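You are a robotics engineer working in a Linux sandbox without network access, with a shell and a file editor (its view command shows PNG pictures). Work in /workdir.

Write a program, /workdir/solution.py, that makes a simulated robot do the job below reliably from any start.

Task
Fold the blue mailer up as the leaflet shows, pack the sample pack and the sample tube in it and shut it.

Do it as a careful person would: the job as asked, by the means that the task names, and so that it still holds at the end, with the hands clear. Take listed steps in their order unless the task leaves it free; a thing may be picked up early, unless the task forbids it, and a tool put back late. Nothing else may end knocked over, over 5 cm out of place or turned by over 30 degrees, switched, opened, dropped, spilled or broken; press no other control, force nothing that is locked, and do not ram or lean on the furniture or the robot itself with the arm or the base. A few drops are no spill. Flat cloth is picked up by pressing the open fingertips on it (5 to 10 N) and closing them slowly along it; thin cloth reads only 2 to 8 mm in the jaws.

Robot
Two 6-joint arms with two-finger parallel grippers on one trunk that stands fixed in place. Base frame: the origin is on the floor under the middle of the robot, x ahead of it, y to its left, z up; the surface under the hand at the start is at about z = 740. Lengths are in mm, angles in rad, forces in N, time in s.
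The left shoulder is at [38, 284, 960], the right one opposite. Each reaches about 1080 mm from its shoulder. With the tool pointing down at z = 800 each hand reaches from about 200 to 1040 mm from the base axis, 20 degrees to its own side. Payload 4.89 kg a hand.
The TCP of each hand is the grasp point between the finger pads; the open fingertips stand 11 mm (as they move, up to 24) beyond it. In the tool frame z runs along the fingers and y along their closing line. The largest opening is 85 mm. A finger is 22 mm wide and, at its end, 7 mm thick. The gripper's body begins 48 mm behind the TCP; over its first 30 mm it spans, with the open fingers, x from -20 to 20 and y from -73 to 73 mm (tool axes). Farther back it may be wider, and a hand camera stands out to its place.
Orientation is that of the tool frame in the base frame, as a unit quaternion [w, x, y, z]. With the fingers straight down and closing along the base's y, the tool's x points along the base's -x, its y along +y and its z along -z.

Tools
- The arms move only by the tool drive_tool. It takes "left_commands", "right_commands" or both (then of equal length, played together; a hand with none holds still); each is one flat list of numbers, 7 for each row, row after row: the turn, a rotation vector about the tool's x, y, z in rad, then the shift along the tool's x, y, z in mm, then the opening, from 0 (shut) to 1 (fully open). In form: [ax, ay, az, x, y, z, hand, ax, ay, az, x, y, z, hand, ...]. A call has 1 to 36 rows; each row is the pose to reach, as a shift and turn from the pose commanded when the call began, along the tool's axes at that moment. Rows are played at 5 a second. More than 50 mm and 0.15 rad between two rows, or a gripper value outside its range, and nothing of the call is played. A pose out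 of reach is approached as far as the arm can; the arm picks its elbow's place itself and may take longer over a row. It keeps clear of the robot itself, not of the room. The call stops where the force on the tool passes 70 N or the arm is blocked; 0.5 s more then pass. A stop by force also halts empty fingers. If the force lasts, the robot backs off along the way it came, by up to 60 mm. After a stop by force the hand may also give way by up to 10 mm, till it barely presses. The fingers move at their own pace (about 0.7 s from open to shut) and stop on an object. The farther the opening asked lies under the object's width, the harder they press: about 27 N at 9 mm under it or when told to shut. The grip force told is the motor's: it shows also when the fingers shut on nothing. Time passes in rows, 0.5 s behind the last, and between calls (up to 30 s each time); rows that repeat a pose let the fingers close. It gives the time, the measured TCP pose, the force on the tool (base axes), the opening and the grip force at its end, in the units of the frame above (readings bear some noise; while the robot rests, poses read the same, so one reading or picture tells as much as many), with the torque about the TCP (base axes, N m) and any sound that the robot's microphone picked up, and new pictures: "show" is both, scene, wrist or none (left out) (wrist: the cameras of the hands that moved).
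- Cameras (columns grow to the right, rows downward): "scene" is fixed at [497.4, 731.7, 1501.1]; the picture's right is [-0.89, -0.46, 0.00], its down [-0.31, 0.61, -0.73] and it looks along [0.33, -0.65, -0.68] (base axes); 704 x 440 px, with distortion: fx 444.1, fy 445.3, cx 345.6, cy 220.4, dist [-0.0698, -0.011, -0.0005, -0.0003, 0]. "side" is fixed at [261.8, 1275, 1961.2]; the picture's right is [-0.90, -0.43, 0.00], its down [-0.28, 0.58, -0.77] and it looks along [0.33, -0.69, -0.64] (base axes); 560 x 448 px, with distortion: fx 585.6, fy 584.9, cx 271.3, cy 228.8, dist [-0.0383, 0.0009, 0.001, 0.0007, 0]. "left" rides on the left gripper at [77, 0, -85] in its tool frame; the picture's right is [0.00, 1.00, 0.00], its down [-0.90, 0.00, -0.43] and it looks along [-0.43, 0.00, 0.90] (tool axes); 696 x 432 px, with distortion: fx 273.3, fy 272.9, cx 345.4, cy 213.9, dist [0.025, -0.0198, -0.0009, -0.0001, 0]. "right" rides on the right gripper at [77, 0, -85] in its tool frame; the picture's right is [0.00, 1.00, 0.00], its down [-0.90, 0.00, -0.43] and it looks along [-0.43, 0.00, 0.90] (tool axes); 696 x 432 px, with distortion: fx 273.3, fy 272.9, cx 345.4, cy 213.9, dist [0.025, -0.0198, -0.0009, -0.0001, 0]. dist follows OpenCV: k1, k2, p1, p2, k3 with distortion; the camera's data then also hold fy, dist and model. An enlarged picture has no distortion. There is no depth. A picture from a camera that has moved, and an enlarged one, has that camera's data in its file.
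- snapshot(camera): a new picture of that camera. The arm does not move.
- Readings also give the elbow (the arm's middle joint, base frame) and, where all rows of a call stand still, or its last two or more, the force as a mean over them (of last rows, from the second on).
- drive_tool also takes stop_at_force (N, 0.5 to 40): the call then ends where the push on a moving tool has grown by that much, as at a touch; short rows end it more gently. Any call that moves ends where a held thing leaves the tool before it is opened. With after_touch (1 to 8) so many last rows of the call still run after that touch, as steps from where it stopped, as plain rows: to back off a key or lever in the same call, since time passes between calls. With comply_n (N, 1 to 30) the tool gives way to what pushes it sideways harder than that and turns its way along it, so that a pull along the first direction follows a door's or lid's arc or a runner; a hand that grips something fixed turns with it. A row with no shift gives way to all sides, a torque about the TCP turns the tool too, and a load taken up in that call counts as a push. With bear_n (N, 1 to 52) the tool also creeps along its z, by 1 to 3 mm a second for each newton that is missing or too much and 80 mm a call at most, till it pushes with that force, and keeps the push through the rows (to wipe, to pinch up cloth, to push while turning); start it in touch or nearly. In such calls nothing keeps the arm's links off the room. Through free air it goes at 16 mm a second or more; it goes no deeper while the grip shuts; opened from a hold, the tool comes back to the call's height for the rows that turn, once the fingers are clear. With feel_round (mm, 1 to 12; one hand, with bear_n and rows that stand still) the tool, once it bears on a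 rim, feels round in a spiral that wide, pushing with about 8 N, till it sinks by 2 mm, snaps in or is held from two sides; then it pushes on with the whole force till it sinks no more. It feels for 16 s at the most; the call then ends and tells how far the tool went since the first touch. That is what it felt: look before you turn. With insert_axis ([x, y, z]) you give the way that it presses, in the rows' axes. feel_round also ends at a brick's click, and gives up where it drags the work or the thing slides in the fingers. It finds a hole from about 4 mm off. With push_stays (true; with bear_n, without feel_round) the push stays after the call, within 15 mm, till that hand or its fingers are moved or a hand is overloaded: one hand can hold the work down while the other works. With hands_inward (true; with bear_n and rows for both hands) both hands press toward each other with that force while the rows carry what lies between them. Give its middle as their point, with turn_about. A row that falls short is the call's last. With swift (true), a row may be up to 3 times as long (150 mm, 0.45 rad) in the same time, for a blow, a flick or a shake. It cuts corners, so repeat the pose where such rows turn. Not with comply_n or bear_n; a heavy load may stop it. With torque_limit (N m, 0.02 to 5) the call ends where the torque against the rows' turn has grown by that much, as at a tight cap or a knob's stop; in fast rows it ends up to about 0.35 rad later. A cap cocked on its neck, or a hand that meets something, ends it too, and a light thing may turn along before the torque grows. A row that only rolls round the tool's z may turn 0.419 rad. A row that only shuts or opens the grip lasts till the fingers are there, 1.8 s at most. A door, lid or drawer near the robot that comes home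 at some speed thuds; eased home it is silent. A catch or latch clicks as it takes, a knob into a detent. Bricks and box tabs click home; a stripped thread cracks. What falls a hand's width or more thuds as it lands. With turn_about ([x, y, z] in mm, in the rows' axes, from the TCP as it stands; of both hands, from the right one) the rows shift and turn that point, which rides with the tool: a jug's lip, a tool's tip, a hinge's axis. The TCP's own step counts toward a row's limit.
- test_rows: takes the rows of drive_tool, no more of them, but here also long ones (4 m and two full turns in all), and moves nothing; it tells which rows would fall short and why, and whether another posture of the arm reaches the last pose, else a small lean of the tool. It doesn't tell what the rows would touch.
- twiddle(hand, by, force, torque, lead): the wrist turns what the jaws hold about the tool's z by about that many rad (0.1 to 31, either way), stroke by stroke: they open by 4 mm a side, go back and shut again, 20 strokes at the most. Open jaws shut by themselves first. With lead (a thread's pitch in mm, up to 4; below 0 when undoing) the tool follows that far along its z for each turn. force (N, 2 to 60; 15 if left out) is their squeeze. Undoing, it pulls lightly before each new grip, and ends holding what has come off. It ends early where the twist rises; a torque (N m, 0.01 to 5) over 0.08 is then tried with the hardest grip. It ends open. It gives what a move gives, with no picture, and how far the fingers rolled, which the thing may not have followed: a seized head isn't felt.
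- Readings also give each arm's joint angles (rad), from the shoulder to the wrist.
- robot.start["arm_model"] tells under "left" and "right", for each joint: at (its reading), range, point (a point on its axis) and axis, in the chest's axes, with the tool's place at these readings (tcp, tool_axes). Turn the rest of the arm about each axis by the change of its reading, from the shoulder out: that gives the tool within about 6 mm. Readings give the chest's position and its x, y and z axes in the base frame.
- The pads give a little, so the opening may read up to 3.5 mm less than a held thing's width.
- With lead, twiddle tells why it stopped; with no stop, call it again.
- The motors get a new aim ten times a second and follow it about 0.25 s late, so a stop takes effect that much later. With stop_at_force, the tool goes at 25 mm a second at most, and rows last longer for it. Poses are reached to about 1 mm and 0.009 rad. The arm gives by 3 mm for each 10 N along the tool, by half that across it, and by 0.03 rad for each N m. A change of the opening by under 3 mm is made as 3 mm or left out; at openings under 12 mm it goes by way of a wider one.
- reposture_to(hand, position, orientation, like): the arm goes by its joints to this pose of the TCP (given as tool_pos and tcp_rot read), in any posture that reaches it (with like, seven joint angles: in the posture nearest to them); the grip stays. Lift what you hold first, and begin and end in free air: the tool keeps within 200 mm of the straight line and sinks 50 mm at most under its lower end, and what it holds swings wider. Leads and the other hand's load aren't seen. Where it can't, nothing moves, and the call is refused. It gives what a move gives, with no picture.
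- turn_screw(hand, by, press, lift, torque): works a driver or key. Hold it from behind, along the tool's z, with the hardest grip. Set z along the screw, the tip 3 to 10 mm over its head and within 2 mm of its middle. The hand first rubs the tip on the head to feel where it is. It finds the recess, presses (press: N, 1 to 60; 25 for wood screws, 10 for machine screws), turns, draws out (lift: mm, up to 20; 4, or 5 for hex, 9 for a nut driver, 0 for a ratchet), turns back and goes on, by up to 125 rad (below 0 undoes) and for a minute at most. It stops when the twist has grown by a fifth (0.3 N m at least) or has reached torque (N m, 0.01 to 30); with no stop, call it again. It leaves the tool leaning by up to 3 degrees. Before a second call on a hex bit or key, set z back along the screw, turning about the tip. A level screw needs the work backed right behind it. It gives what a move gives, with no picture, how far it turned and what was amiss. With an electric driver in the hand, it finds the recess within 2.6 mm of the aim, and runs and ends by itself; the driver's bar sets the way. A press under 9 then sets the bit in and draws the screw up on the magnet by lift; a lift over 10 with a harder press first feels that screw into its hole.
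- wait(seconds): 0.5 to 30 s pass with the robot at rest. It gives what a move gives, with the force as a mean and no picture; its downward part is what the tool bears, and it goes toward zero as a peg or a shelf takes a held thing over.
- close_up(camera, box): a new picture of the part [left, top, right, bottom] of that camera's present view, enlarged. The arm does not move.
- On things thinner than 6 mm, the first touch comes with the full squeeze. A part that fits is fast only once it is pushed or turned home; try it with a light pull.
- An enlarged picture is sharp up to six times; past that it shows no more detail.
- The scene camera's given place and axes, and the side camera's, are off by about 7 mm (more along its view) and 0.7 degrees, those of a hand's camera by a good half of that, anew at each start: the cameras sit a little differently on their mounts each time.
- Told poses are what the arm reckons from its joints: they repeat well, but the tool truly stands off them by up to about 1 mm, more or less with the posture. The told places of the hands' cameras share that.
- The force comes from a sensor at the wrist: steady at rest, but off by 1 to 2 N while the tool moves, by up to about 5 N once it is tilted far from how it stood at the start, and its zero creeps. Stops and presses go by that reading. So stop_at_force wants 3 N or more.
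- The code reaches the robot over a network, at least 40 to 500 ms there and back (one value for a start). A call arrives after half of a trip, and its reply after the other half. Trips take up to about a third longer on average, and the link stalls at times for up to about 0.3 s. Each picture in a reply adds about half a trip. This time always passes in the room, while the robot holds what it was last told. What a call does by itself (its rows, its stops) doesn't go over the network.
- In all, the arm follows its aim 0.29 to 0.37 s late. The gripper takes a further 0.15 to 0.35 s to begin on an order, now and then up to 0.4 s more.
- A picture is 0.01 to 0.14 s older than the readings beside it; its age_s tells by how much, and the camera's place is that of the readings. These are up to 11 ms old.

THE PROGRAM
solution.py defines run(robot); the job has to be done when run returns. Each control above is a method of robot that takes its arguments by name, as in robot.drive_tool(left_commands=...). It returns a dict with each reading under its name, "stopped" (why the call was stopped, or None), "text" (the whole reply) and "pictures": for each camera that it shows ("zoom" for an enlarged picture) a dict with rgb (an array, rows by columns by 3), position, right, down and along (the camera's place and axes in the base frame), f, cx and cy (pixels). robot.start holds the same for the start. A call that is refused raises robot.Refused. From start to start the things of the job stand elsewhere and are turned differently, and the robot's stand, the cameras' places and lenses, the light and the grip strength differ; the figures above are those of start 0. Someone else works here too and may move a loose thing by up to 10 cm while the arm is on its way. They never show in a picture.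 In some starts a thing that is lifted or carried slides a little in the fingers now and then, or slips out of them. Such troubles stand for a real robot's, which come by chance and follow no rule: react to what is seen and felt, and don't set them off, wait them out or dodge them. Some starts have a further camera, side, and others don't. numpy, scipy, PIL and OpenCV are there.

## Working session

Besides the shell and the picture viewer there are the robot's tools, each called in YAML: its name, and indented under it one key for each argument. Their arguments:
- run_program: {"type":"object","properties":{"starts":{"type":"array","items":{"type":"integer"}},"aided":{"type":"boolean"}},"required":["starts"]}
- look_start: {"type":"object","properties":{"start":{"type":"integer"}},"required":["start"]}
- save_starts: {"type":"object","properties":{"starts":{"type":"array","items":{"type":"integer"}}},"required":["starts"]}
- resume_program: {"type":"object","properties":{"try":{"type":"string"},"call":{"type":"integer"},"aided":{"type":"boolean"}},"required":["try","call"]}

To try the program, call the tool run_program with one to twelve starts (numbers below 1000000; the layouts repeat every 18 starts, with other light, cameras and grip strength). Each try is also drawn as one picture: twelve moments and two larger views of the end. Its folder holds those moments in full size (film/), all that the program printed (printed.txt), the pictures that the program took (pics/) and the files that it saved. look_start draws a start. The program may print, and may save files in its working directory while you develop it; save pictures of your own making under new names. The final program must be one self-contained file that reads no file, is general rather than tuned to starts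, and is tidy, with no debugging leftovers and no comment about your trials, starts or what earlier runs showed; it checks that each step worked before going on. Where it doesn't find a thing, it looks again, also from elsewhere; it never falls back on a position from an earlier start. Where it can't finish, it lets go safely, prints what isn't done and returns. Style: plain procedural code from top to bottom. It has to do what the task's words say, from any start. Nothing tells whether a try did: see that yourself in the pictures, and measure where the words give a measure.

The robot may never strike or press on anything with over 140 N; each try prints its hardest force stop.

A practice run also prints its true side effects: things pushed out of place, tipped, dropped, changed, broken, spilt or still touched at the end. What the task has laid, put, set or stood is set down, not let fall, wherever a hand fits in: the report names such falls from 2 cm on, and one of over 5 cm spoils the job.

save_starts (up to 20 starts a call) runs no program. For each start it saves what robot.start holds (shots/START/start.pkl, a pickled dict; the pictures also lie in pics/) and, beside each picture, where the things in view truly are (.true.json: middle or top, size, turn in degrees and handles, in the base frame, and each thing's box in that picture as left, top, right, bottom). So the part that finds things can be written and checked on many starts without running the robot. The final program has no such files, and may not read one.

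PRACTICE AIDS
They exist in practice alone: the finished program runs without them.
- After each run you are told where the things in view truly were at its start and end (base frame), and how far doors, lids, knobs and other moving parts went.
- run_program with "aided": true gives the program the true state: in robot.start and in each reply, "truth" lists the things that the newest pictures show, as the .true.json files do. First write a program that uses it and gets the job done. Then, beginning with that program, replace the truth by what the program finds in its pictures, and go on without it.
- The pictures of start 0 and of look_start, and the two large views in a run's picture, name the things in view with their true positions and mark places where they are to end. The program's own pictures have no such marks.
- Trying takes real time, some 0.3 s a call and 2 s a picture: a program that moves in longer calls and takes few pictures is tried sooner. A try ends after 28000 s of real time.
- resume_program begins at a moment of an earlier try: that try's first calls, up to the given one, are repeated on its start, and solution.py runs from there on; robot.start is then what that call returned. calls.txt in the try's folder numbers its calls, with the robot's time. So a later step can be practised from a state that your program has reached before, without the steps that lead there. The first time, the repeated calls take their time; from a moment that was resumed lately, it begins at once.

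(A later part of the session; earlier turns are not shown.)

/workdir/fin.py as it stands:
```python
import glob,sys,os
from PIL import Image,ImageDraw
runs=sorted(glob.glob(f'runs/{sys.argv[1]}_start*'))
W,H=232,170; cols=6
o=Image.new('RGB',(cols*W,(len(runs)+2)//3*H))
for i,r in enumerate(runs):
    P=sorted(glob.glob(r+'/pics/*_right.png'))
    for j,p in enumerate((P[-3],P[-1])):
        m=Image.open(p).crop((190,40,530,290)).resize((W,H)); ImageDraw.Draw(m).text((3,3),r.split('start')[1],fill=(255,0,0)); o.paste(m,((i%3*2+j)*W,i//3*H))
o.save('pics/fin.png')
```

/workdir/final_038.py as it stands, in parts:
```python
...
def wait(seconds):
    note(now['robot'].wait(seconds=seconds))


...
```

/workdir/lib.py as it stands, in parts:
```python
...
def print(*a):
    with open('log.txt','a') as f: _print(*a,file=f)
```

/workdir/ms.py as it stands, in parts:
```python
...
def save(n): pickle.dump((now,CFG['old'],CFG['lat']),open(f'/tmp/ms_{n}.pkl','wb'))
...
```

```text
truly, parts that move: blue mailer right inner wall turns from 90 (shut) to 0 (open) degrees: 0 at the start, -0.2 to 107.6 on the way, 92.7 at the end; blue mailer right wall top turns from 90 (shut) to 0 (open) degrees: 0 at the start, 0 to 98.4 on the way, 86.6 at the end; blue mailer right outer wall turns from 90 (shut) to 0 (open) degrees: 0 at the start, 0 to 90.3 on the way, 89.6 at the end; blue mailer right front ear turns from 90 (shut) to 0 (open) degrees: -0 at the start, -27.9 to 160.6 on the way, 89.5 at the end; blue mailer left front ear turns from 90 (shut) to 0 (open) degrees: -0 at the start, -27.9 to 159.3 on the way, 89.5 at the end; blue mailer right back ear turns from 90 (shut) to 0 (open) degrees: 0 at the start, -10.2 to 159.7 on the way, 89.6 at the end; blue mailer front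 wall turns from 90 (shut) to 0 (open) degrees: 0 at the start, 0 to 146.5 on the way, 89.2 at the end; blue mailer left outer wall turns from 90 (shut) to 0 (open) degrees: 0 at the start, 0 to 90.4 on the way, 89.6 at the end
The mailer is folded, packed and shut.

start 141: the program ran to its end; ended at 589 s after 223 calls; force stops 0; side effects: none; picture: runs/039_start141/film.png
truly, at the start (base frame, mm): blue mailer middle [710.0, 154.0, 741.0], turned -101.0 degrees; sample pack middle [914.0, 525.0, 749.0], turned 30.0 degrees; blue mailer inside top [714.0, 154.0, 743.0], turned -101.0 degrees; sample tube middle [782.0, -155.0, 748.0], turned 119.0 degrees; blue mailer right inner wall middle [671.0, -46.0, 741.0], turned to 0.0 degrees (shut 90.0, open 0.0); blue mailer right front ear middle [596.0, 47.0, 741.0], turned to -0.0 degrees (shut 90.0, open 0.0); blue mailer right wall top middle [677.0, -12.0, 741.0], turned to 0.0 degrees (shut 90.0, open 0.0); blue mailer right outer wall middle [684.0, 22.0, 741.0], turned to 0.0 degrees (shut 90.0, open 0.0); blue mailer left inner wall middle [750.0, 355.0, 741.0], turned to 0.0 degrees (shut 90.0, open 0.0); blue mailer left front ear middle [645.0, 297.0, 741.0], turned to -0.0 degrees (shut 90.0, open 0.0); blue mailer left wall top middle [743.0, 321.0, 741.0], turned to 0.0 degrees (shut 90.0, open 0.0); blue mailer right back ear middle [775.0, 12.0, 741.0], turned to 0.0 degrees (shut 90.0, open 0.0); blue mailer left outer wall middle [736.0, 287.0, 741.0], turned to 0.0 degrees (shut 90.0, open 0.0); blue mailer front wall middle [619.0, 172.0, 741.0], turned to 0.0 degrees (shut 90.0, open 0.0)
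truly, at the end (base frame, mm): blue mailer middle [721.0, -2.0, 741.0], turned -89.0 degrees; sample pack middle [708.0, -18.0, 752.0], turned -90.0 degrees; blue mailer inside top [725.0, -2.0, 743.0], turned -89.0 degrees; sample tube middle [756.0, 5.0, 751.0], turned 90.0 degrees; blue mailer left wall top middle [720.0, 98.0, 804.0], turned to 93.1 degrees (shut 90.0, open 0.0); blue mailer right wall top middle [722.0, -102.0, 805.0], turned to 90.1 degrees (shut 90.0, open 0.0); blue mailer left front ear middle [686.0, 98.0, 772.0], turned to 89.5 degrees (shut 90.0, open 0.0); blue mailer right front ear middle [687.0, -102.0, 772.0], turned to 89.5 degrees (shut 90.0, open 0.0); blue mailer left lid wing middle [720.0, 87.0, 779.0], turned to 98.9 degrees (shut 90.0, open 0.0); blue mailer right lid wing middle [722.0, -90.0, 779.0], turned to 98.8 degrees (shut 90.0, open 0.0); blue mailer left outer wall middle [720.0, 102.0, 773.0], turned to 89.6 degrees (shut 90.0, open 0.0); blue mailer right outer wall middle [722.0, -105.0, 773.0], turned to 89.6 degrees (shut 90.0, open 0.0); blue mailer left inner wall middle [720.0, 95.0, 773.0], turned to 86.2 degrees (shut 90.0, open 0.0); blue mailer right inner wall middle [722.0, -98.0, 773.0], turned to 89.2 degrees (shut 90.0, open 0.0); blue mailer lid middle [721.0, -2.0, 802.0], turned to 91.1 degrees (shut 90.0, open 0.0); blue mailer left back ear middle [753.0, 99.0, 771.0], turned to 89.6 degrees (shut 90.0, open 0.0)
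truly, parts that move: blue mailer right inner wall turns from 90 (shut) to 0 (open) degrees: 0 at the start, -0.7 to 109.5 on the way, 89.2 at the end; blue mailer right front ear turns from 90 (shut) to 0 (open) degrees: -0 at the start, -22.4 to 160.2 on the way, 89.5 at the end; blue mailer right wall top turns from 90 (shut) to 0 (open) degrees: 0 at the start, 0 to 98.3 on the way, 90.1 at the end; blue mailer right outer wall turns from 90 (shut) to 0 (open) degrees: 0 at the start, 0 to 90.4 on the way, 89.6 at the end; blue mailer left inner wall turns from 90 (shut) to 0 (open) degrees: 0 at the start, -0.5 to 108.6 on the way, 86.2 at the end; blue mailer left front ear turns from 90 (shut) to 0 (open) degrees: -0 at the start, -22.4 to 159.7 on the way, 89.5 at the end; blue mailer left wall top turns from 90 (shut) to 0 (open) degrees: 0 at the start, 0 to 97.6 on the way, 93.1 at the end; blue mailer right back ear turns from 90 (shut) to 0 (open) degrees: 0 at the start, -10 to 157.6 on the way, 89.5 at the end
fold the right wing: the hand does not bear on the mailer
The mailer is folded, packed and shut.
```

```bash
cd /workdir && cmp solution.py final_038.py && python fin.py 039 && ls runs | tail -14
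```

```text
037_start126
038_start123
039_start130
039_start131
039_start132
039_start133
039_start134
039_start135
039_start136
039_start137
039_start138
039_start139
039_start140
039_start141
```

View /workdir/pics/fin.png

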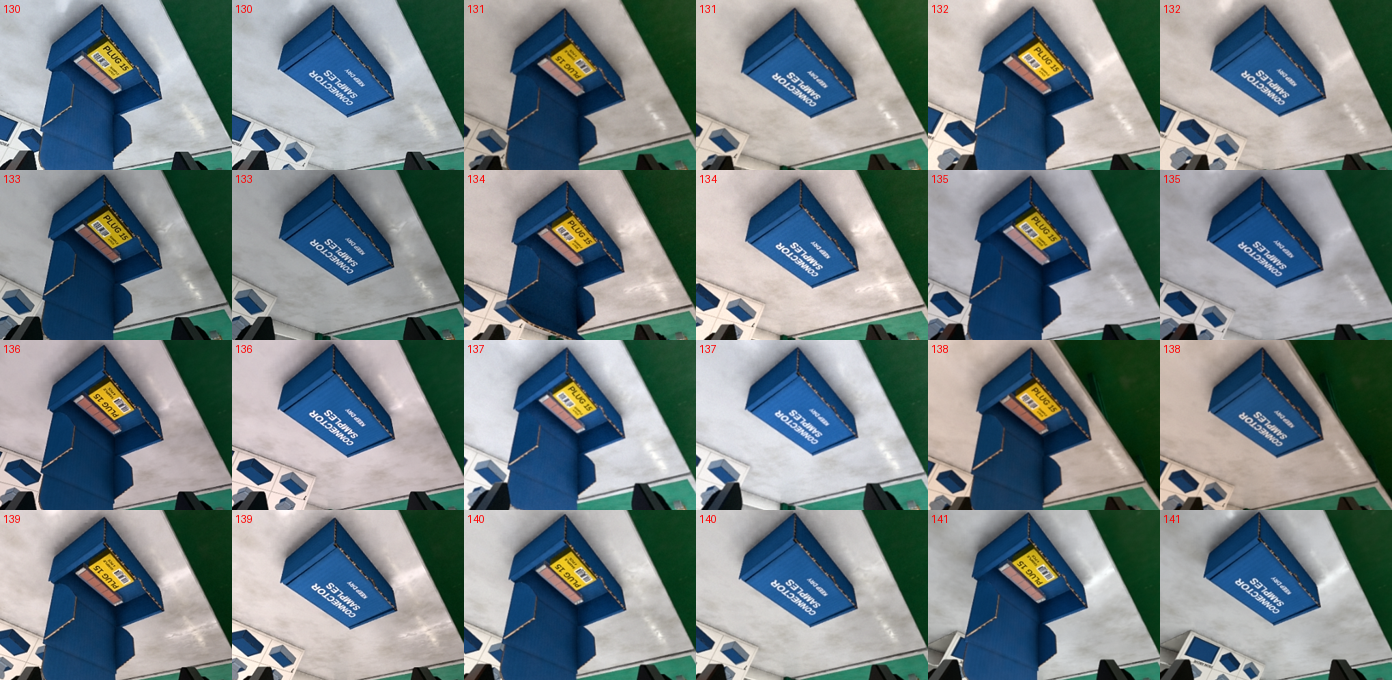

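```bash
cd /workdir && for n in 134 141; do echo == $n; ls runs/039_start$n; wc -l runs/039_start$n/calls.txt; ls runs/039_start$n/pics/*_right.png | xargs -n1 basename | tr '\n' ' '; echo; done; sed -n 138,218p runs/039_start134/calls.txt | cut -c1-150
```

```text
== 134
calls.txt
film
film.png
pics
printed.txt
solution.py
218 runs/039_start134/calls.txt
000_right.png 001_right.png 002_right.png 004_right.png 005_right.png 011_right.png 023_right.png 036_right.png 045_right.png 046_right.png 059_right.png 071_right.png 072_right.png 080_right.png 096_right.png 113_right.png 120_right.png 125_right.png 146_right.png 165_right.png 176_right.png 177_right.png 184_right.png 194_right.png 204_right.png 205_right.png 207_right.png 208_right.png 213_right.png 219_right.png 233_right.png 243_right.png 259_right.png 260_right.png 
== 141
calls.txt
film
film.png
pics
printed.txt
solution.py
223 runs/039_start141/calls.txt
000_right.png 001_right.png 002_right.png 004_right.png 007_right.png 008_right.png 019_right.png 021_right.png 027_right.png 039_right.png 053_right.png 061_right.png 062_right.png 074_right.png 086_right.png 093_right.png 110_right.png 126_right.png 133_right.png 138_right.png 156_right.png 178_right.png 180_right.png 190_right.png 197_right.png 207_right.png 208_right.png 211_right.png 213_right.png 214_right.png 219_right.png 225_right.png 239_right.png 249_right.png 265_right.png 
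138 412.5 s drive_tool
139 416.2 s wait
140 418.7 s drive_tool
141 422.0 s drive_tool
142 424.9 s drive_tool
143 429.1 s drive_tool
144 431.0 s drive_tool
145 432.5 s drive_tool
146 434.1 s drive_tool
147 435.6 s drive_tool
148 438.4 s drive_tool
149 443.3 s drive_tool
150 444.8 s drive_tool
151 447.9 s drive_tool
152 449.1 s drive_tool
153 451.0 s drive_tool
154 452.4 s drive_tool
155 456.1 s wait
156 458.6 s drive_tool
157 461.8 s drive_tool
158 466.3 s drive_tool
159 467.7 s drive_tool
160 470.7 s drive_tool
161 472.0 s drive_tool
162 473.8 s drive_tool
163 475.3 s drive_tool
164 479.0 s wait
165 481.6 s drive_tool
166 482.9 s drive_tool
167 485.9 s drive_tool
168 491.5 s drive_tool
169 493.1 s drive_tool
170 494.7 s drive_tool
171 496.9 s drive_tool
172 499.3 s drive_tool
173 500.6 s wait
174 501.8 s drive_tool
175 507.1 s drive_tool
176 511.9 s drive_tool
177 513.5 s drive_tool
178 515.2 s drive_tool
179 518.2 s drive_tool
180 520.7 s drive_tool
181 523.9 s drive_tool
182 525.6 s drive_tool
183 528.1 s drive_tool
184 530.0 s drive_tool
185 532.7 s drive_tool
186 534.0 s wait
187 535.3 s drive_tool
188 537.9 s drive_tool
189 542.5 s drive_tool
190 544.4 s drive_tool
191 546.1 s drive_tool
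192 549.9 s drive_tool
193 552.4 s drive_tool
194 556.4 s drive_tool
195 557.8 s drive_tool
196 559.1 s drive_tool
197 560.9 s drive_tool
198 564.2 s drive_tool
199 566.2 s drive_tool
200 568.7 s drive_tool
201 569.9 s drive_tool
202 573.0 s drive_tool
203 578.7 s drive_tool
204 581.1 s drive_tool
205 582.6 s drive_tool
206 583.8 s drive_tool
207 585.1 s drive_tool
208 586.5 s drive_tool
209 588.2 s drive_tool
210 589.7 s drive_tool
211 591.0 s drive_tool
212 592.2 s drive_tool
213 593.5 s drive_tool
214 597.1 s drive_tool
215 605.9 s wait
216 607.4 s drive_tool
217 608.8 s drive_tool
218 611.7 s drive_tool
```

View /workdir/runs/039_start134/film.png

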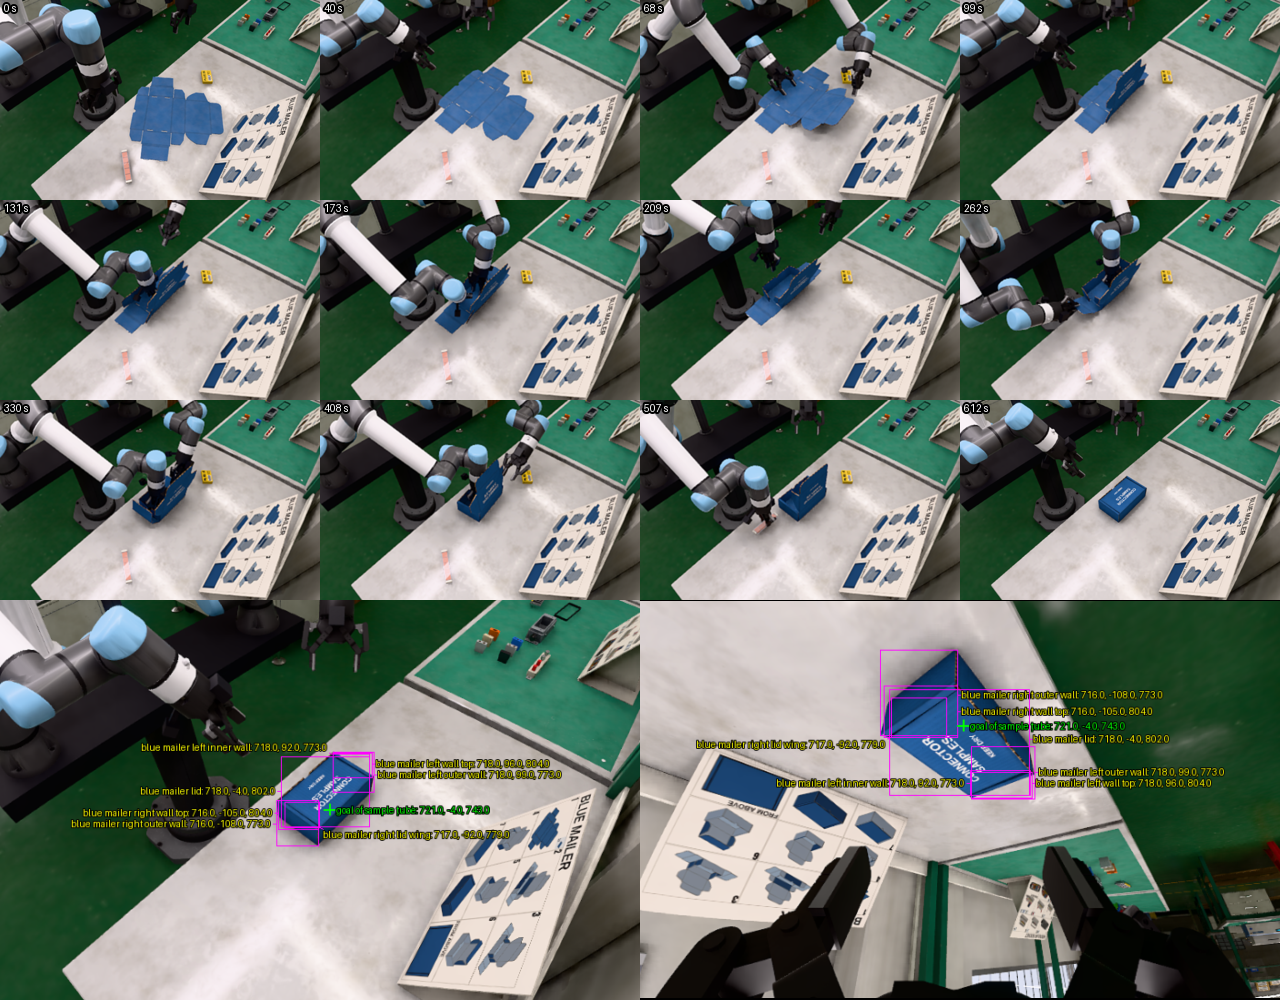

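```bash
cd /workdir && python - <<'E'
from PIL import Image,ImageDraw
sets=[('134',['165','176','177','184']),('141',['178','180','190','197'])]
W,H=348,240
o=Image.new('RGB',(4*W,4*H))
import os
for i,(n,L) in enumerate(sets):
    for j,k in enumerate(L):
        for r,c in enumerate(('left','right')):
            p=f'runs/039_start{n}/pics/{k}_{c}.png'
            if os.path.exists(p):
                m=Image.open(p).crop((130,20,570,324)).resize((W,H)); ImageDraw.Draw(m).text((3,3),f'{n} {k} {c}',fill=(255,0,0)); o.paste(m,(j*W,(2*i+r)*H))
o.save('pics/w.png')
E
sed -n 120,175p runs/039_start141/calls.txt | tr '\n' ';' | sed 's/ s drive_tool//g'
```

```text
120 349.1;121 350.4;122 351.9;123 353.6;124 356.7;125 363.0;126 364.2;127 367.3;128 369.7;129 372.4;130 375.1;131 376.8;132 378.5;133 380.5;134 382.2;135 383.3;136 384.4;137 386.1;138 387.6 s wait;139 389.9;140 391.9;141 393.2;142 394.6;143 395.5;144 396.8;145 399.6;146 406.6;147 408.0;148 410.9;149 411.9;150 413.6;151 414.9;152 418.5 s wait;153 420.8;154 424.1;155 429.2;156 431.4;157 433.5;158 435.2;159 436.7;160 438.5;161 441.5;162 445.9;163 448.4;164 451.5;165 453.2;166 455.7;167 457.0;168 460.6 s wait;169 462.9;170 463.9;171 466.7;172 471.2;173 472.7;174 473.6;175 474.5;
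```

View /workdir/pics/w.png

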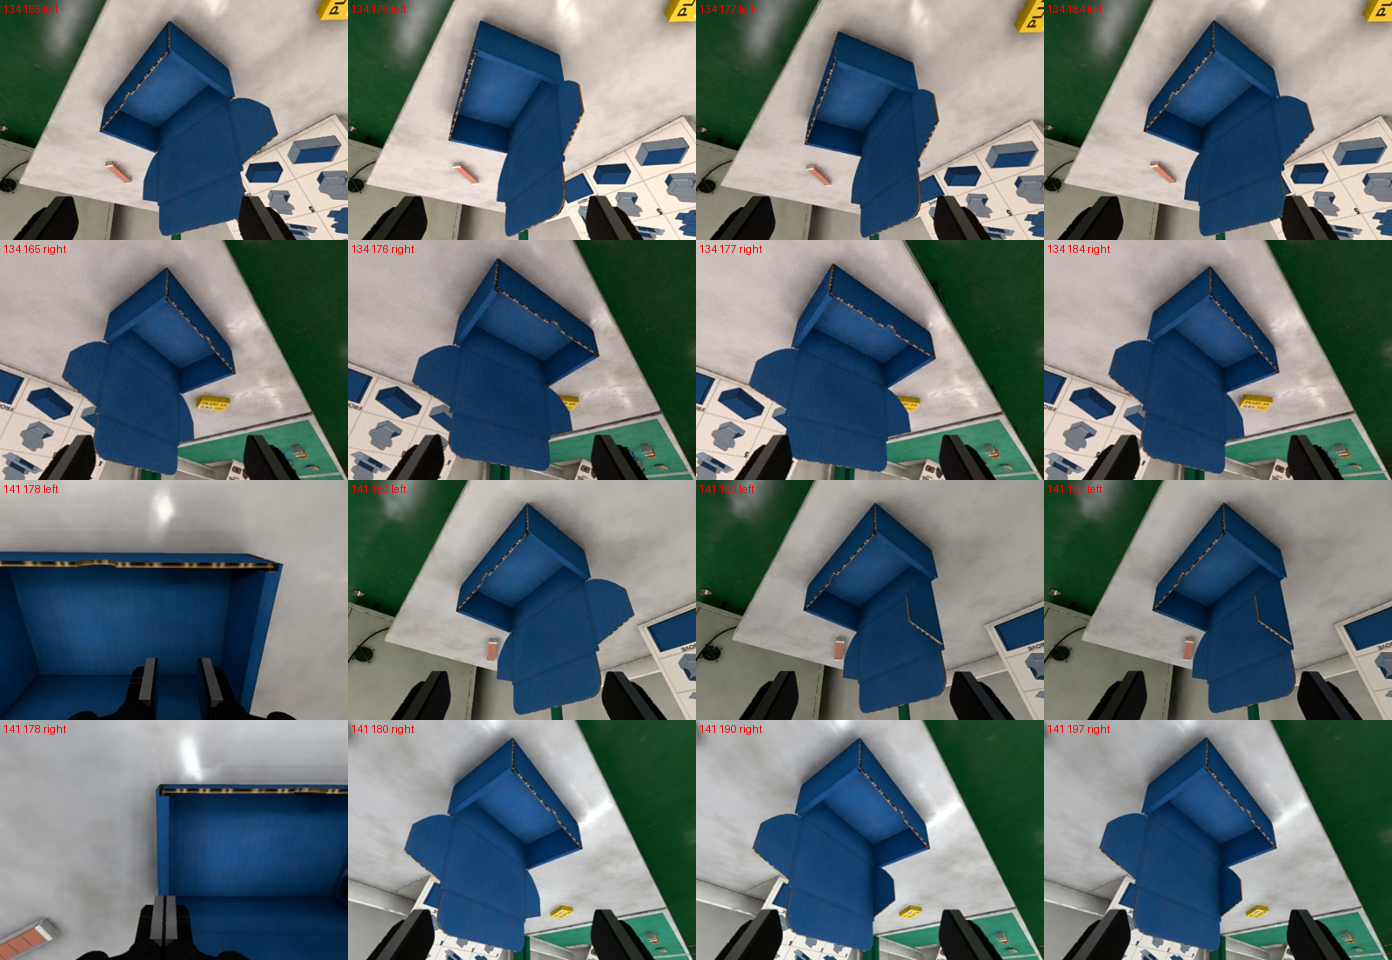

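```bash
cd /workdir && cat src/dev_tail.py; ls runs | grep -E "^03[0-5]" | tr '\n' ' '
```

```text
# ================= DEV
import sys, os, pickle, glob, time, traceback
DEV = dict(n=0, old={}, t0=time.time())
def dlog(*a):
    with open('log.txt', 'a') as f: f.write(' '.join(map(str, a)) + '\n')
def short(n):
    n = n.replace('blue mailer ', '')
    return {'lid': 'lid', 'tuck': 'tf', 'left wing': 'llw', 'right wing': 'rlw'}.get(n) or ''.join(w[0] for w in n.split())
def truth(): return {t['name']: t for t in now['reply'].get('truth', [])}
_note = note
def note(r):
    _note(r); DEV['n'] += 1; f = sys._getframe(1)
    while f.f_code.co_name in ('move', 'wait', 'set_opening'): f = f.f_back
    DEV['where'] = f'{f.f_code.co_name}:{f.f_lineno}'; DEV['pending'] = True
    T = truth(); a = {short(k): t['now'] for k, t in T.items() if 'now' in t}
    ch = {k: v for k, v in a.items() if abs(v - DEV['old'].get(k, 0)) > 1.5}; DEV['old'].update(ch); s = ' '.join(f'{k}={v:.0f}' for k, v in ch.items())
    if 'close_side' in DEV['where']: h = 'lr'[DEV['step'] % 2 == 0]; s += ' <' + ' '.join(f"{a.get(h + k, -1):.1f}" for k in ('ow', 'wt', 'iw')) + '>'
    for k in ('blue mailer', PACK, TUBE):
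        if k in T:
            v = np.r_[T[k]['centre'], T[k]['yaw'], T[k].get('tilt', 0)]
            if np.abs(v - DEV['old'].get(k, 0)).max() > 1.5: DEV['old'][k] = v; s += f' {k.split()[1]}{np.round(v).astype(int).tolist()}'
    M = turn(UP, now['place'][2])
    F = ' '.join(f"{HAND[h][0]}{np.round(M.T @ reading(h, 'wrist_force')).astype(int).tolist()}w{reading(h, 'opening'):.1f}".replace(' ', '') for h in SIDES)
    extra = [l[:160] for l in r['text'].splitlines() if 'heard' in l or 'reach' in l] + ([r['stopped'][:90]] if r['stopped'] else [])
    dlog(f"  {DEV['n']} {r['time_s']} {DEV['where']} {s} | {F}", *extra)
_measure = measure
def measure(views, expected):
    t = time.process_time(); ok = _measure(views, expected); T = truth(); m = T.get('blue mailer')
    err = [np.round(M, 1).tolist() for h in SIDES for M in [np.array(reading(h, 'tool_pos')) - now['pose'][h][0]]]
    a = {short(k): t['now'] for k, t in T.items() if 'now' in t}
    d = ' '.join(f"{short(k)}={v:.0f}" + (f"({a[short(k)]:.0f})" if short(k) in a else '') for k, v in now['folds'].items() if now['play'][k])
    dlog('MEASURE', ok, np.round(now['place'], 1).tolist(), (m['centre'][:2], m['yaw']) if m else '', support(views, now['place'], now['folds']), d, 'err', err, f'{time.process_time() - t:.1f}s')
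    return ok
_find_item = find_item
def find_item(views, name, *a, **k):
    r = _find_item(views, name, *a, **k); t = truth().get(name)
    dlog('ITEM', name, None if r is None else np.round(r).tolist(), (t['centre'], t['yaw']) if t else ''); return r
_support = support
def support(views, place, folds, reach=2):
    r = _support(views, place, folds, reach)
    if reach > 4: dlog('SUPPORT', reach, r)
    return r
def key(r): return np.r_[r['left_tool_pos'], r['right_tool_pos'], r['time_s'] * .5]
def keep(number):
    state = {k: v for k, v in now.items() if k not in ('robot', 'reply', 'views')}
    views = [(v['side'], {k: x for k, x in v.items() if k not in ('side', 'purity', 'blueness', 'dark', 'grey', PACK, TUBE)}) for v in now['views']]
    name = f"/workdir/states/{os.path.basename(os.getcwd())}_{number}"
    pickle.dump((number, state, views, DEV['old']), open(name + '.pkl', 'wb')); np.save(name + '.npy', key(now['reply']))
def run(robot):
    now.clear()
    now.update(robot=robot, reply=robot.start, clicks=0, held=None, unsure={}, place=vec(760, 0, -90), views=[],
               folds=dict.fromkeys(CREASES, 0.0), play=dict.fromkeys(CREASES, 0), mount={s: np.zeros(6) for s in SIDES},
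               pose={s: (None, None, 85) for s in SIDES})
    adopt_measured_poses(); first = 0
    if robot.start['time_s'] > 1:
        d, f = min((np.linalg.norm(np.load(f) - key(robot.start)) - 1e-3 * int(f[:-4].split('_')[-1]), f) for f in glob.glob('/workdir/states/*.npy'))
        if 'state' in DEV: d, f = 0, f"/workdir/states/{DEV['state']}.npy"
        first, state, views, DEV['old'] = pickle.load(open(f[:-3] + 'pkl', 'rb')); now.update(state, views=[make_view(*v) for v in views]); dlog('RESUMED', f, d)
        if d > 3: print('no state'); return
        DEV.get('setup', lambda: None)()
    for number, (what, step, *arguments) in enumerate(STEPS):
        if number < first: continue
        if number >= DEV.get('last', 99): return
        DEV['step'] = number; keep(number); dlog('==', number, what, 'after call', DEV['n'], f"real {time.time() - DEV['t0']:.0f}s")
        for _ in range(DEV.get('tries', 4)):
            try:
                step(*arguments)
                break
            except (Failed, robot.Refused) as trouble:
                print(f'{what}: {trouble}'); dlog('TROUBLE', trouble)
                recover()
            except Exception:
                dlog(traceback.format_exc()); print(traceback.format_exc()[-400:]); return
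        else:
            print('Not done: ' + what); return
        if number == 0: dlog('edge', now['edge'], now['mount'])
    print('The mailer is folded, packed and shut.')
030_start15 031_start36 031_start37 031_start38 031_start39 031_start40 031_start41 031_start42 031_start44 031_start45 031_start48 031_start50 031_start53 032_start45 033_start45 034_start43 034_start44 034_start46 034_start47 034_start49 034_start51 034_start52 034_start63 035_start54 035_start55 035_start56 035_start57 035_start59 035_start60 035_start61 035_start65 
```

```bash
cd /workdir && for d in runs/034_* runs/035_*; do echo -n "$(basename $d): "; awk '/^==/{step=$2} /hold_down/{c++; if(step==13||step==14){print step":"$0}}' $d/log.txt | sed -E 's/ +[0-9]+ [0-9.]+ hold_down:[0-9]+//; s/\|//' | awk 'NR%2==0' | tr '\n' ';' | cut -c1-200; echo; done; echo; awk '/^== 13/,/^== 15/' runs/035_start55/log.txt | cut -c1-170
```

```text
034_start43: 13:   l[1,-1,0]w0.0 r[2,-3,13]w45.1;14:   l[-3,-4,13]w45.1 r[2,0,-3]w0.0;

034_start44: 13:   l[0,-2,0]w0.0 r[1,-3,14]w45.6;14:   l[0,-4,14]w45.1 r[0,0,1]w0.0;

034_start46: 13:   l[-1,4,1]w0.0 r[1,-4,18]w37.2;14:   l[-1,-2,14]w44.5 r[-2,2,1]w0.0;

034_start47: 13:   l[2,2,1]w0.0 r[1,-5,14]w45.2;14:   l[0,-5,14]w45.2 r[0,-1,0]w0.0;

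034_start49: 13:   l[-1,0,-2]w0.0 r[1,-1,13]w44.8;14:   l[-1,-4,15]w45.2 r[-1,-1,4]w0.0;

034_start51: 13:   l[-2,0,0]w0.0 r[1,-4,12]w44.7;14:   l[-2,-3,12]w44.5 r[-1,-1,0]w0.0;

034_start52: 13:   l[2,0,0]w0.0 r[1,-4,14]w44.8;14:   l[0,-2,16]w45.2 r[3,0,0]w0.0;

034_start63: 13:   l[0,-2,-1]w0.0 r[0,-3,10]w44.9;14:   l[-3,-4,16]w36.1 r[-3,-1,0]w0.0;

035_start54: 
035_start55: 13:   l[-1,-3,1]w0.0 r[2,-4,12]w44.5;14:   l[0,-3,13]w44.8 r[-2,0,-3]w0.0;

035_start56: 13:   l[1,-1,2]w0.0 r[1,-4,12]w44.9;14:   l[-1,-4,15]w44.4 r[1,3,3]w0.0;

035_start57: 13:   l[-1,-4,1]w0.0 r[0,-4,12]w45.2;14:   l[0,-4,13]w44.5 r[1,-2,-1]w0.0;

035_start59: 13:   l[1,-1,2]w0.0 r[1,-4,14]w45.1;14:   l[-1,-3,14]w36.5 r[1,0,1]w0.0;

035_start60: 13:   l[0,-2,-3]w0.0 r[2,-4,14]w44.8;14:   l[-1,-4,15]w45.2 r[0,0,0]w0.0;

035_start61: 13:   l[-1,-2,0]w0.0 r[1,-4,13]w44.9;14:   l[-1,-3,13]w45.1 r[0,-1,0]w0.0;

035_start65: 13:   l[2,2,0]w0.0 r[0,-3,12]w45.2;14:   l[-1,-1,14]w44.0 r[1,0,-4]w0.0;


== 13 fold the left wing after call 128 real 1471s
  129 366.3 hold_down:551  | l[-1,-3,1]w0.0 r[0,0,0]w44.1
  130 367.7 hold_down:552  | l[-1,-3,1]w0.0 r[2,-4,12]w44.5
  131 370.6 fold_wing:1136 llw=61 fw=89 bw=91 | l[-3,0,0]w0.0 r[1,-4,12]w44.5
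  132 371.8 fold_wing:1137 llw=71 | l[-3,-1,1]w41.4 r[1,-3,11]w44.5
  133 373.6 fold_wing:1138 llw=142 | l[-2,-4,2]w31.9 r[1,-2,11]w44.5
  134 375.0 fold_wing:1139 llw=172 | l[-2,0,1]w8.0 r[1,-3,11]w44.5
  135 378.6 fold_wing:1140  | l[-2,0,2]w8.0 r[2,-2,11]w44.5
  136 381.2 fold_wing:1141 llw=100 | l[0,-2,1]w44.5 r[2,-3,12]w44.5
  137 384.4 look:605  | l[1,-1,1]w85.1 r[0,0,0]w85.1
MEASURE True [716.7, -1.9, -90.2] ([717.0, -1.0], -90.0) (np.int64(583), np.int64(623)) fw=89 bw=89 lid=3(0) tf=1(0) llw=99(100) rlw=1(0) err [[0.3, 0.6, -0.4], [0.3, -0.
== 14 fold the right wing after call 137 real 1555s
  138 388.8 hold_down:551  | l[1,0,1]w44.5 r[-2,1,-3]w0.0
  139 390.2 hold_down:552  | l[0,-3,13]w44.8 r[-2,0,-3]w0.0
  140 393.0 fold_wing:1136 rlw=60 | l[1,-3,13]w44.8 r[1,2,-4]w0.0
  141 394.1 fold_wing:1137 rlw=70 | l[1,-2,13]w44.8 r[1,2,-4]w42.6
  142 395.9 fold_wing:1138 rlw=141 | l[1,-2,13]w44.8 r[1,0,-3]w32.7
  143 397.7 fold_wing:1139 rlw=169 | l[1,0,2]w44.1 r[-1,0,-3]w9.9 stopped in row 3 (right hand): the held thing left the tool; the commanded pose is now the
  144 398.6 fold_wing:1139  | l[2,-2,14]w44.8 r[0,0,-4]w9.5
  145 402.3 fold_wing:1140  | l[1,-2,14]w44.8 r[0,0,-3]w9.9
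  146 404.7 fold_wing:1141 rlw=99 | l[1,-2,15]w44.8 r[-2,-1,-3]w44.5
  147 408.7 look:605  | l[1,-2,1]w85.1 r[0,-1,0]w84.7
MEASURE True [717.2, -1.6, -90.1] ([717.0, 0.0], -90.0) (np.int64(605), np.int64(651)) fw=89 bw=89 lid=1(-0) tf=2(0) llw=99(100) rlw=99(99) err [[-0.4, -0.0, -0.8], [0.3,
== 15 pack the tube after call 147 real 1647s
```

```bash
cd /workdir
sed -n 126,150p runs/039_start134/calls.txt | tr '\n' ';' | sed 's/ s drive_tool//g'
cat > solution.py <<'E'
def run(robot):
    print(robot.start['text'])
    print(robot.wait(seconds=1)['text'])
    r = robot.snapshot(camera='left')
    r = robot.snapshot(camera='scene')
E
```

```text
126 385.0;127 386.2;128 387.6;129 389.3;130 390.3;131 393.6;132 399.8;133 402.2;134 405.2;135 406.5;136 408.4;137 410.2;138 412.5;139 416.2 s wait;140 418.7;141 422.0;142 424.9;143 429.1;144 431.0;145 432.5;146 434.1;147 435.6;148 438.4;149 443.3;150 444.8;
```

resume_program:
  try: "039_start141"
  call: 156

```text
start 141: the program ran to its end; ended at 433 s after 3 calls; force stops 0; side effects: sm box is still touched; picture: runs/040_start141/film.png
truly, at the start (base frame, mm): blue mailer middle [710.0, 154.0, 741.0], turned -101.0 degrees; sample pack middle [914.0, 525.0, 749.0], turned 30.0 degrees; blue mailer inside top [714.0, 154.0, 743.0], turned -101.0 degrees; sample tube middle [782.0, -155.0, 748.0], turned 119.0 degrees; blue mailer right inner wall middle [671.0, -46.0, 741.0], turned to 0.0 degrees (shut 90.0, open 0.0); blue mailer right front ear middle [596.0, 47.0, 741.0], turned to -0.0 degrees (shut 90.0, open 0.0); blue mailer right wall top middle [677.0, -12.0, 741.0], turned to 0.0 degrees (shut 90.0, open 0.0); blue mailer right outer wall middle [684.0, 22.0, 741.0],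 turned to 0.0 degrees (shut 90.0, open 0.0); blue mailer left inner wall middle [750.0, 355.0, 741.0], turned to 0.0 degrees (shut 90.0, open 0.0); blue mailer left front ear middle [645.0, 297.0, 741.0], turned to -0.0 degrees (shut 90.0, open 0.0); blue mailer left wall top middle [743.0, 321.0, 741.0], turned to 0.0 degrees (shut 90.0, open 0.0); blue mailer right back ear middle [775.0, 12.0, 741.0], turned to 0.0 degrees (shut 90.0, open 0.0); blue mailer left outer wall middle [736.0, 287.0, 741.0], turned to 0.0 degrees (shut 90.0, open 0.0); blue mailer front wall middle [619.0, 172.0, 741.0], turned to 0.0 degrees (shut 90.0, open 0.0)
truly, at the end (base frame, mm): blue mailer middle [717.0, 0.0, 741.0], turned -90.0 degrees; sample pack middle [914.0, 525.0, 749.0], turned 30.0 degrees; blue mailer inside top [721.0, 0.0, 743.0], turned -90.0 degrees; sample tube middle [853.0, -302.0, 748.0], turned 119.0 degrees; blue mailer front wall middle [656.0, 0.0, 773.0], turned to 89.4 degrees (shut 90.0, open 0.0); blue mailer left inner wall middle [718.0, 96.0, 773.0], turned to 86.1 degrees (shut 90.0, open 0.0); blue mailer left front ear middle [683.0, 100.0, 772.0], turned to 89.5 degrees (shut 90.0, open 0.0); blue mailer back wall middle [779.0, 0.0, 773.0], turned to 90.6 degrees (shut 90.0, open 0.0); blue mailer left outer wall middle [718.0, 103.0, 773.0], turned to 89.6 degrees (shut 90.0, open 0.0); blue mailer left wall top middle [718.0, 100.0, 804.0], turned to 93.2 degrees (shut 90.0, open 0.0); blue mailer left back ear middle [751.0, 100.0, 771.0], turned to 89.6 degrees (shut 90.0, open 0.0); blue mailer right lid wing middle [778.0, -116.0, 865.0], turned to 0.0 degrees (shut 90.0, open 0.0); blue mailer right inner wall middle [717.0, -96.0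, 773.0], turned to 89.2 degrees (shut 90.0, open 0.0); blue mailer right front ear middle [683.0, -100.0, 772.0], turned to 89.5 degrees (shut 90.0, open 0.0); blue mailer right outer wall middle [717.0, -104.0, 773.0], turned to 89.6 degrees (shut 90.0, open 0.0); blue mailer right wall top middle [717.0, -100.0, 805.0], turned to 90.1 degrees (shut 90.0, open 0.0)
truly, parts that move: blue mailer right inner wall turns from 90 (shut) to 0 (open) degrees: 0 at the start, -0.7 to 109.5 on the way, 89.2 at the end; blue mailer right front ear turns from 90 (shut) to 0 (open) degrees: -0 at the start, -22.4 to 160.2 on the way, 89.5 at the end; blue mailer right wall top turns from 90 (shut) to 0 (open) degrees: 0 at the start, 0 to 98.3 on the way, 90.1 at the end; blue mailer right outer wall turns from 90 (shut) to 0 (open) degrees: 0 at the start, 0 to 90.4 on the way, 89.6 at the end; blue mailer left inner wall turns from 90 (shut) to 0 (open) degrees: 0 at the start, -0.5 to 108.6 on the way, 86.1 at the end; blue mailer left front ear turns from 90 (shut) to 0 (open) degrees: -0 at the start, -22.4 to 159.7 on the way, 89.5 at the end; blue mailer left wall top turns from 90 (shut) to 0 (open) degrees: 0 at the start, 0 to 97.6 on the way, 93.2 at the end; blue mailer right back ear turns from 90 (shut) to 0 (open) degrees: 0 at the start, -10 to 157.6 on the way, 89.6 at the end
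time_s: 431.4
left_tool_pos: [694.7, 18.1, 765.4]
left_tcp_rot: [0.001, 0.003, 1.0, 0.0]
left_wrist_force: [-0.1, -1.0, 3.8]
left_moment: [0.03, 0.05, 0.01]
left_opening: 42.3
left_grasp_force: 0.0
left_joint angles: [0.386, 0.86, 0.0, 1.339, 2.201, 1.571, 0.379]
left_elbow: [356.1, 292.1, 1237.0]
right_tool_pos: [803.8, -208.6, 904.2]
right_tcp_rot: [0.318, -0.631, 0.634, 0.314]
right_wrist_force: [1.0, 0.7, -0.7]
right_moment: [0.02, 0.1, 0.07]
right_opening: 0.0
right_grasp_force: 19.4
right_joint angles: [-0.157, 0.764, 0.0, 1.335, 1.904, 0.658, -1.82]
right_elbow: [351.9, -458.9, 1267.0]
left joints allow a turn about the tool's z of: [3.316, -2.618]
chest position: [-0.4, 0.1, 960.1]
chest axes: [[1.0, 0.0, 0.0004], [0.0, 1.0, 0.0], [-0.0004, 0.0, 1.0]]
time_s: 432.9
left_tool_pos: [694.8, 18.1, 764.8]
left_tcp_rot: [0.002, 0.003, 1.0, -0.002]
left_wrist_force: [-2.5, 0.5, 12.4]
left_mean force: [-2.32, 0.63, 11.94]
left_moment: [-0.03, 0.04, 0.03]
left_opening: 44.9
left_grasp_force: 2.3
left_joint angles: [0.384, 0.86, 0.0, 1.342, 2.206, 1.569, 0.379]
left_elbow: [355.9, 293.1, 1237.0]
right_tool_pos: [803.8, -208.5, 904.1]
right_tcp_rot: [0.318, -0.631, 0.634, 0.314]
right_wrist_force: [0.7, 0.6, -0.7]
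right_mean force: [0.92, 0.62, -0.76]
right_moment: [0.04, 0.08, 0.04]
right_opening: 0.0
right_grasp_force: 19.4
right_joint angles: [-0.157, 0.764, 0.0, 1.335, 1.904, 0.658, -1.82]
right_elbow: [351.9, -458.9, 1267.0]
chest position: [-0.4, 0.1, 960.1]
chest axes: [[1.0, 0.0, 0.0003], [0.0, 1.0, 0.0], [-0.0003, 0.0, 1.0]]
```

```bash
cd /workdir && cat > solution.py <<'E'
def run(robot):
    keys = ('time_s', 'right_tool_pos', 'right_wrist_force', 'right_opening', 'right_grasp_force', 'left_tool_pos', 'left_wrist_force', 'left_opening', 'stopped')
    print({k: robot.start.get(k) for k in keys})
    r = robot.wait(seconds=1)
    print({k: r.get(k) for k in keys})
    robot.snapshot(camera='right')
    robot.snapshot(camera='left')
    robot.snapshot(camera='scene')
E
```

```text
(no output)
```

resume_program:
  try: "039_start134"
  call: 134

```text
start 134: the program ran to its end; ended at 408 s after 4 calls; force stops 0; side effects: sm box is still touched; picture: runs/041_start134/film.png
truly, at the start (base frame, mm): blue mailer middle [746.0, -67.0, 741.0], turned -55.0 degrees; sample pack middle [794.0, 280.0, 749.0], turned 130.0 degrees; blue mailer inside top [749.0, -64.0, 743.0], turned -55.0 degrees; sample tube middle [814.0, -353.0, 748.0], turned -37.0 degrees; blue mailer right front ear middle [743.0, -224.0, 741.0], turned to -0.0 degrees (shut 90.0, open 0.0); blue mailer left inner wall middle [629.0, 101.0, 741.0], turned to 0.0 degrees (shut 90.0, open 0.0); blue mailer left wall top middle [649.0, 73.0, 741.0], turned to 0.0 degrees (shut 90.0, open 0.0); blue mailer left back ear middle [748.0, 90.0, 741.0], turned to 0.0 degrees (shut 90.0, open 0.0); blue mailer left outer wall middle [669.0, 44.0, 741.0], turned to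 0.0 degrees (shut 90.0, open 0.0); blue mailer right wall top middle [842.0, -206.0, 741.0], turned to 0.0 degrees (shut 90.0, open 0.0); blue mailer right inner wall middle [862.0, -234.0, 741.0], turned to 0.0 degrees (shut 90.0, open 0.0); blue mailer right outer wall middle [823.0, -178.0, 741.0], turned to 0.0 degrees (shut 90.0, open 0.0); blue mailer front wall middle [669.0, -119.0, 741.0], turned to 0.0 degrees (shut 90.0, open 0.0); blue mailer left lid wing middle [832.0, 134.0, 741.0], turned to 0.0 degrees (shut 90.0, open 0.0); blue mailer left front ear middle [598.0, -14.0, 741.0], turned to -0.0 degrees (shut 90.0, open 0.0); blue mailer right back ear middle [894.0, -119.0, 741.0], turned to 0.0 degrees (shut 90.0, open 0.0)
truly, at the end (base frame, mm): blue mailer middle [706.0, -7.0, 741.0], turned -84.0 degrees; sample pack middle [794.0, 280.0, 749.0], turned 130.0 degrees; blue mailer inside top [710.0, -7.0, 743.0], turned -84.0 degrees; sample tube middle [814.0, -353.0, 748.0], turned -37.0 degrees; blue mailer left lid wing middle [750.0, 113.0, 865.0], turned to 7.2 degrees (shut 90.0, open 0.0); blue mailer front wall middle [645.0, -14.0, 773.0], turned to 89.4 degrees (shut 90.0, open 0.0); blue mailer back wall middle [767.0, -1.0, 773.0], turned to 91.0 degrees (shut 90.0, open 0.0); blue mailer right inner wall middle [716.0, -103.0, 773.0], turned to 88.6 degrees (shut 90.0, open 0.0); blue mailer right front ear middle [682.0, -110.0, 772.0], turned to 89.5 degrees (shut 90.0, open 0.0); blue mailer right outer wall middle [717.0, -110.0, 773.0], turned to 89.6 degrees (shut 90.0, open 0.0); blue mailer right wall top middle [716.0, -107.0, 804.0], turned to 90.7 degrees (shut 90.0, open 0.0); blue mailer right back ear middle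 [750.0, -104.0, 771.0], turned to 89.6 degrees (shut 90.0, open 0.0); blue mailer left inner wall middle [697.0, 89.0, 773.0], turned to 85.1 degrees (shut 90.0, open 0.0); blue mailer left wall top middle [696.0, 92.0, 804.0], turned to 94.2 degrees (shut 90.0, open 0.0); blue mailer left front ear middle [662.0, 89.0, 772.0], turned to 89.5 degrees (shut 90.0, open 0.0); blue mailer left outer wall middle [696.0, 96.0, 773.0], turned to 89.6 degrees (shut 90.0, open 0.0)
truly, parts that move: blue mailer right front ear turns from 90 (shut) to 0 (open) degrees: -0 at the start, -24 to 159.8 on the way, 89.5 at the end; blue mailer left inner wall turns from 90 (shut) to 0 (open) degrees: 0 at the start, -0.7 to 98.9 on the way, 85.1 at the end; blue mailer left wall top turns from 90 (shut) to 0 (open) degrees: 0 at the start, 0 to 98.2 on the way, 94.2 at the end; blue mailer left back ear turns from 90 (shut) to 0 (open) degrees: 0 at the start, -23.3 to 159.5 on the way, 89.5 at the end; blue mailer left outer wall turns from 90 (shut) to 0 (open) degrees: 0 at the start, 0 to 90.5 on the way, 89.6 at the end; blue mailer right wall top turns from 90 (shut) to 0 (open) degrees: 0 at the start, 0 to 98.3 on the way, 90.7 at the end; blue mailer right inner wall turns from 90 (shut) to 0 (open) degrees: 0 at the start, -0.6 to 109.8 on the way, 88.6 at the end; blue mailer right outer wall turns from 90 (shut) to 0 (open) degrees: 0 at the start, 0 to 90.4 on the way, 89.6 at the end
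{'time_s': 405.2, 'right_tool_pos': [695.1, -17.5, 765.0], 'right_wrist_force': [-1.2, -0.3, 2.7], 'right_opening': 42.8, 'right_grasp_force': 0.0, 'left_tool_pos': [760.4, 146.8, 873.7], 'left_wrist_force': [-0.2, -0.9, -0.5], 'left_opening': 0.0, 'stopped': 'stopped in row 10 (right hand): the held thing left the tool; the commanded pose is now the measured one'}
{'time_s': 407.0, 'right_tool_pos': [695.1, -17.4, 765.1], 'right_wrist_force': [-0.6, -0.3, 1.7], 'right_opening': 42.8, 'right_grasp_force': 0.0, 'left_tool_pos': [760.6, 146.9, 873.5], 'left_wrist_force': [-0.4, -0.7, -0.5], 'left_opening': 0.0, 'stopped': None}
```

resume_program:
  try: "039_start134"
  call: 133

```text
start 134: the program ran to its end; ended at 405 s after 4 calls; force stops 0; side effects: sm box is still touched; picture: runs/042_start134/film.png
truly, at the start (base frame, mm): blue mailer middle [746.0, -67.0, 741.0], turned -55.0 degrees; sample pack middle [794.0, 280.0, 749.0], turned 130.0 degrees; blue mailer inside top [749.0, -64.0, 743.0], turned -55.0 degrees; sample tube middle [814.0, -353.0, 748.0], turned -37.0 degrees; blue mailer right front ear middle [743.0, -224.0, 741.0], turned to -0.0 degrees (shut 90.0, open 0.0); blue mailer left inner wall middle [629.0, 101.0, 741.0], turned to 0.0 degrees (shut 90.0, open 0.0); blue mailer left wall top middle [649.0, 73.0, 741.0], turned to 0.0 degrees (shut 90.0, open 0.0); blue mailer left back ear middle [748.0, 90.0, 741.0], turned to 0.0 degrees (shut 90.0, open 0.0); blue mailer left outer wall middle [669.0, 44.0, 741.0], turned to 0.0 degrees (shut 90.0, open 0.0); blue mailer right wall top middle [842.0, -206.0, 741.0], turned to 0.0 degrees (shut 90.0, open 0.0); blue mailer right inner wall middle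 [862.0, -234.0, 741.0], turned to 0.0 degrees (shut 90.0, open 0.0); blue mailer right outer wall middle [823.0, -178.0, 741.0], turned to 0.0 degrees (shut 90.0, open 0.0); blue mailer front wall middle [669.0, -119.0, 741.0], turned to 0.0 degrees (shut 90.0, open 0.0); blue mailer left lid wing middle [832.0, 134.0, 741.0], turned to 0.0 degrees (shut 90.0, open 0.0); blue mailer left front ear middle [598.0, -14.0, 741.0], turned to -0.0 degrees (shut 90.0, open 0.0); blue mailer right back ear middle [894.0, -119.0, 741.0], turned to 0.0 degrees (shut 90.0, open 0.0)
truly, at the end (base frame, mm): blue mailer middle [717.0, 0.0, 741.0], turned -90.0 degrees; sample pack middle [794.0, 280.0, 749.0], turned 130.0 degrees; blue mailer inside top [721.0, 0.0, 743.0], turned -90.0 degrees; sample tube middle [814.0, -353.0, 748.0], turned -37.0 degrees; blue mailer front wall middle [655.0, 0.0, 773.0], turned to 89.2 degrees (shut 90.0, open 0.0); blue mailer right inner wall middle [717.0, -97.0, 773.0], turned to 88.6 degrees (shut 90.0, open 0.0); blue mailer right front ear middle [683.0, -100.0, 772.0], turned to 89.5 degrees (shut 90.0, open 0.0); blue mailer back wall middle [779.0, 0.0, 773.0], turned to 89.1 degrees (shut 90.0, open 0.0); blue mailer right outer wall middle [717.0, -104.0, 773.0], turned to 89.6 degrees (shut 90.0, open 0.0); blue mailer right wall top middle [717.0, -100.0, 804.0], turned to 90.8 degrees (shut 90.0, open 0.0); blue mailer right back ear middle [752.0, -100.0, 772.0], turned to 89.5 degrees (shut 90.0, open 0.0); blue mailer left lid wing middle [781.0, 115.0, 865.0], turned to 0.0 degrees (shut 90.0, open 0.0); blue mailer left inner wall middle [717.0, 96.0, 773.0], turned to 85.1 degrees (shut 90.0, open 0.0); blue mailer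 left front ear middle [683.0, 100.0, 772.0], turned to 89.5 degrees (shut 90.0, open 0.0); blue mailer left outer wall middle [717.0, 103.0, 773.0], turned to 89.6 degrees (shut 90.0, open 0.0); blue mailer left wall top middle [717.0, 100.0, 804.0], turned to 94.2 degrees (shut 90.0, open 0.0)
truly, parts that move: blue mailer right front ear turns from 90 (shut) to 0 (open) degrees: -0 at the start, -24 to 159.8 on the way, 89.5 at the end; blue mailer left inner wall turns from 90 (shut) to 0 (open) degrees: 0 at the start, -0.7 to 98.9 on the way, 85.1 at the end; blue mailer left wall top turns from 90 (shut) to 0 (open) degrees: 0 at the start, 0 to 98.2 on the way, 94.2 at the end; blue mailer left back ear turns from 90 (shut) to 0 (open) degrees: 0 at the start, -23.3 to 159.5 on the way, 89.5 at the end; blue mailer left outer wall turns from 90 (shut) to 0 (open) degrees: 0 at the start, 0 to 90.5 on the way, 89.6 at the end; blue mailer right wall top turns from 90 (shut) to 0 (open) degrees: 0 at the start, 0 to 98.3 on the way, 90.8 at the end; blue mailer right inner wall turns from 90 (shut) to 0 (open) degrees: 0 at the start, -0.6 to 109.8 on the way, 88.6 at the end; blue mailer right outer wall turns from 90 (shut) to 0 (open) degrees: 0 at the start, 0 to 90.4 on the way, 89.6 at the end
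{'time_s': 402.2, 'right_tool_pos': [694.7, -17.0, 763.6], 'right_wrist_force': [-5.2, 0.6, 18.9], 'right_opening': 50.7, 'right_grasp_force': 9.6, 'left_tool_pos': [808.3, 208.4, 903.7], 'left_wrist_force': [-0.4, -1.2, -0.5], 'left_opening': 0.0, 'stopped': None}
{'time_s': 404.0, 'right_tool_pos': [694.9, -17.9, 764.6], 'right_wrist_force': [-2.3, -0.8, 13.7], 'right_opening': 43.9, 'right_grasp_force': 2.2, 'left_tool_pos': [808.3, 208.5, 903.6], 'left_wrist_force': [-0.4, -0.9, -0.3], 'left_opening': 0.0, 'stopped': None}
```

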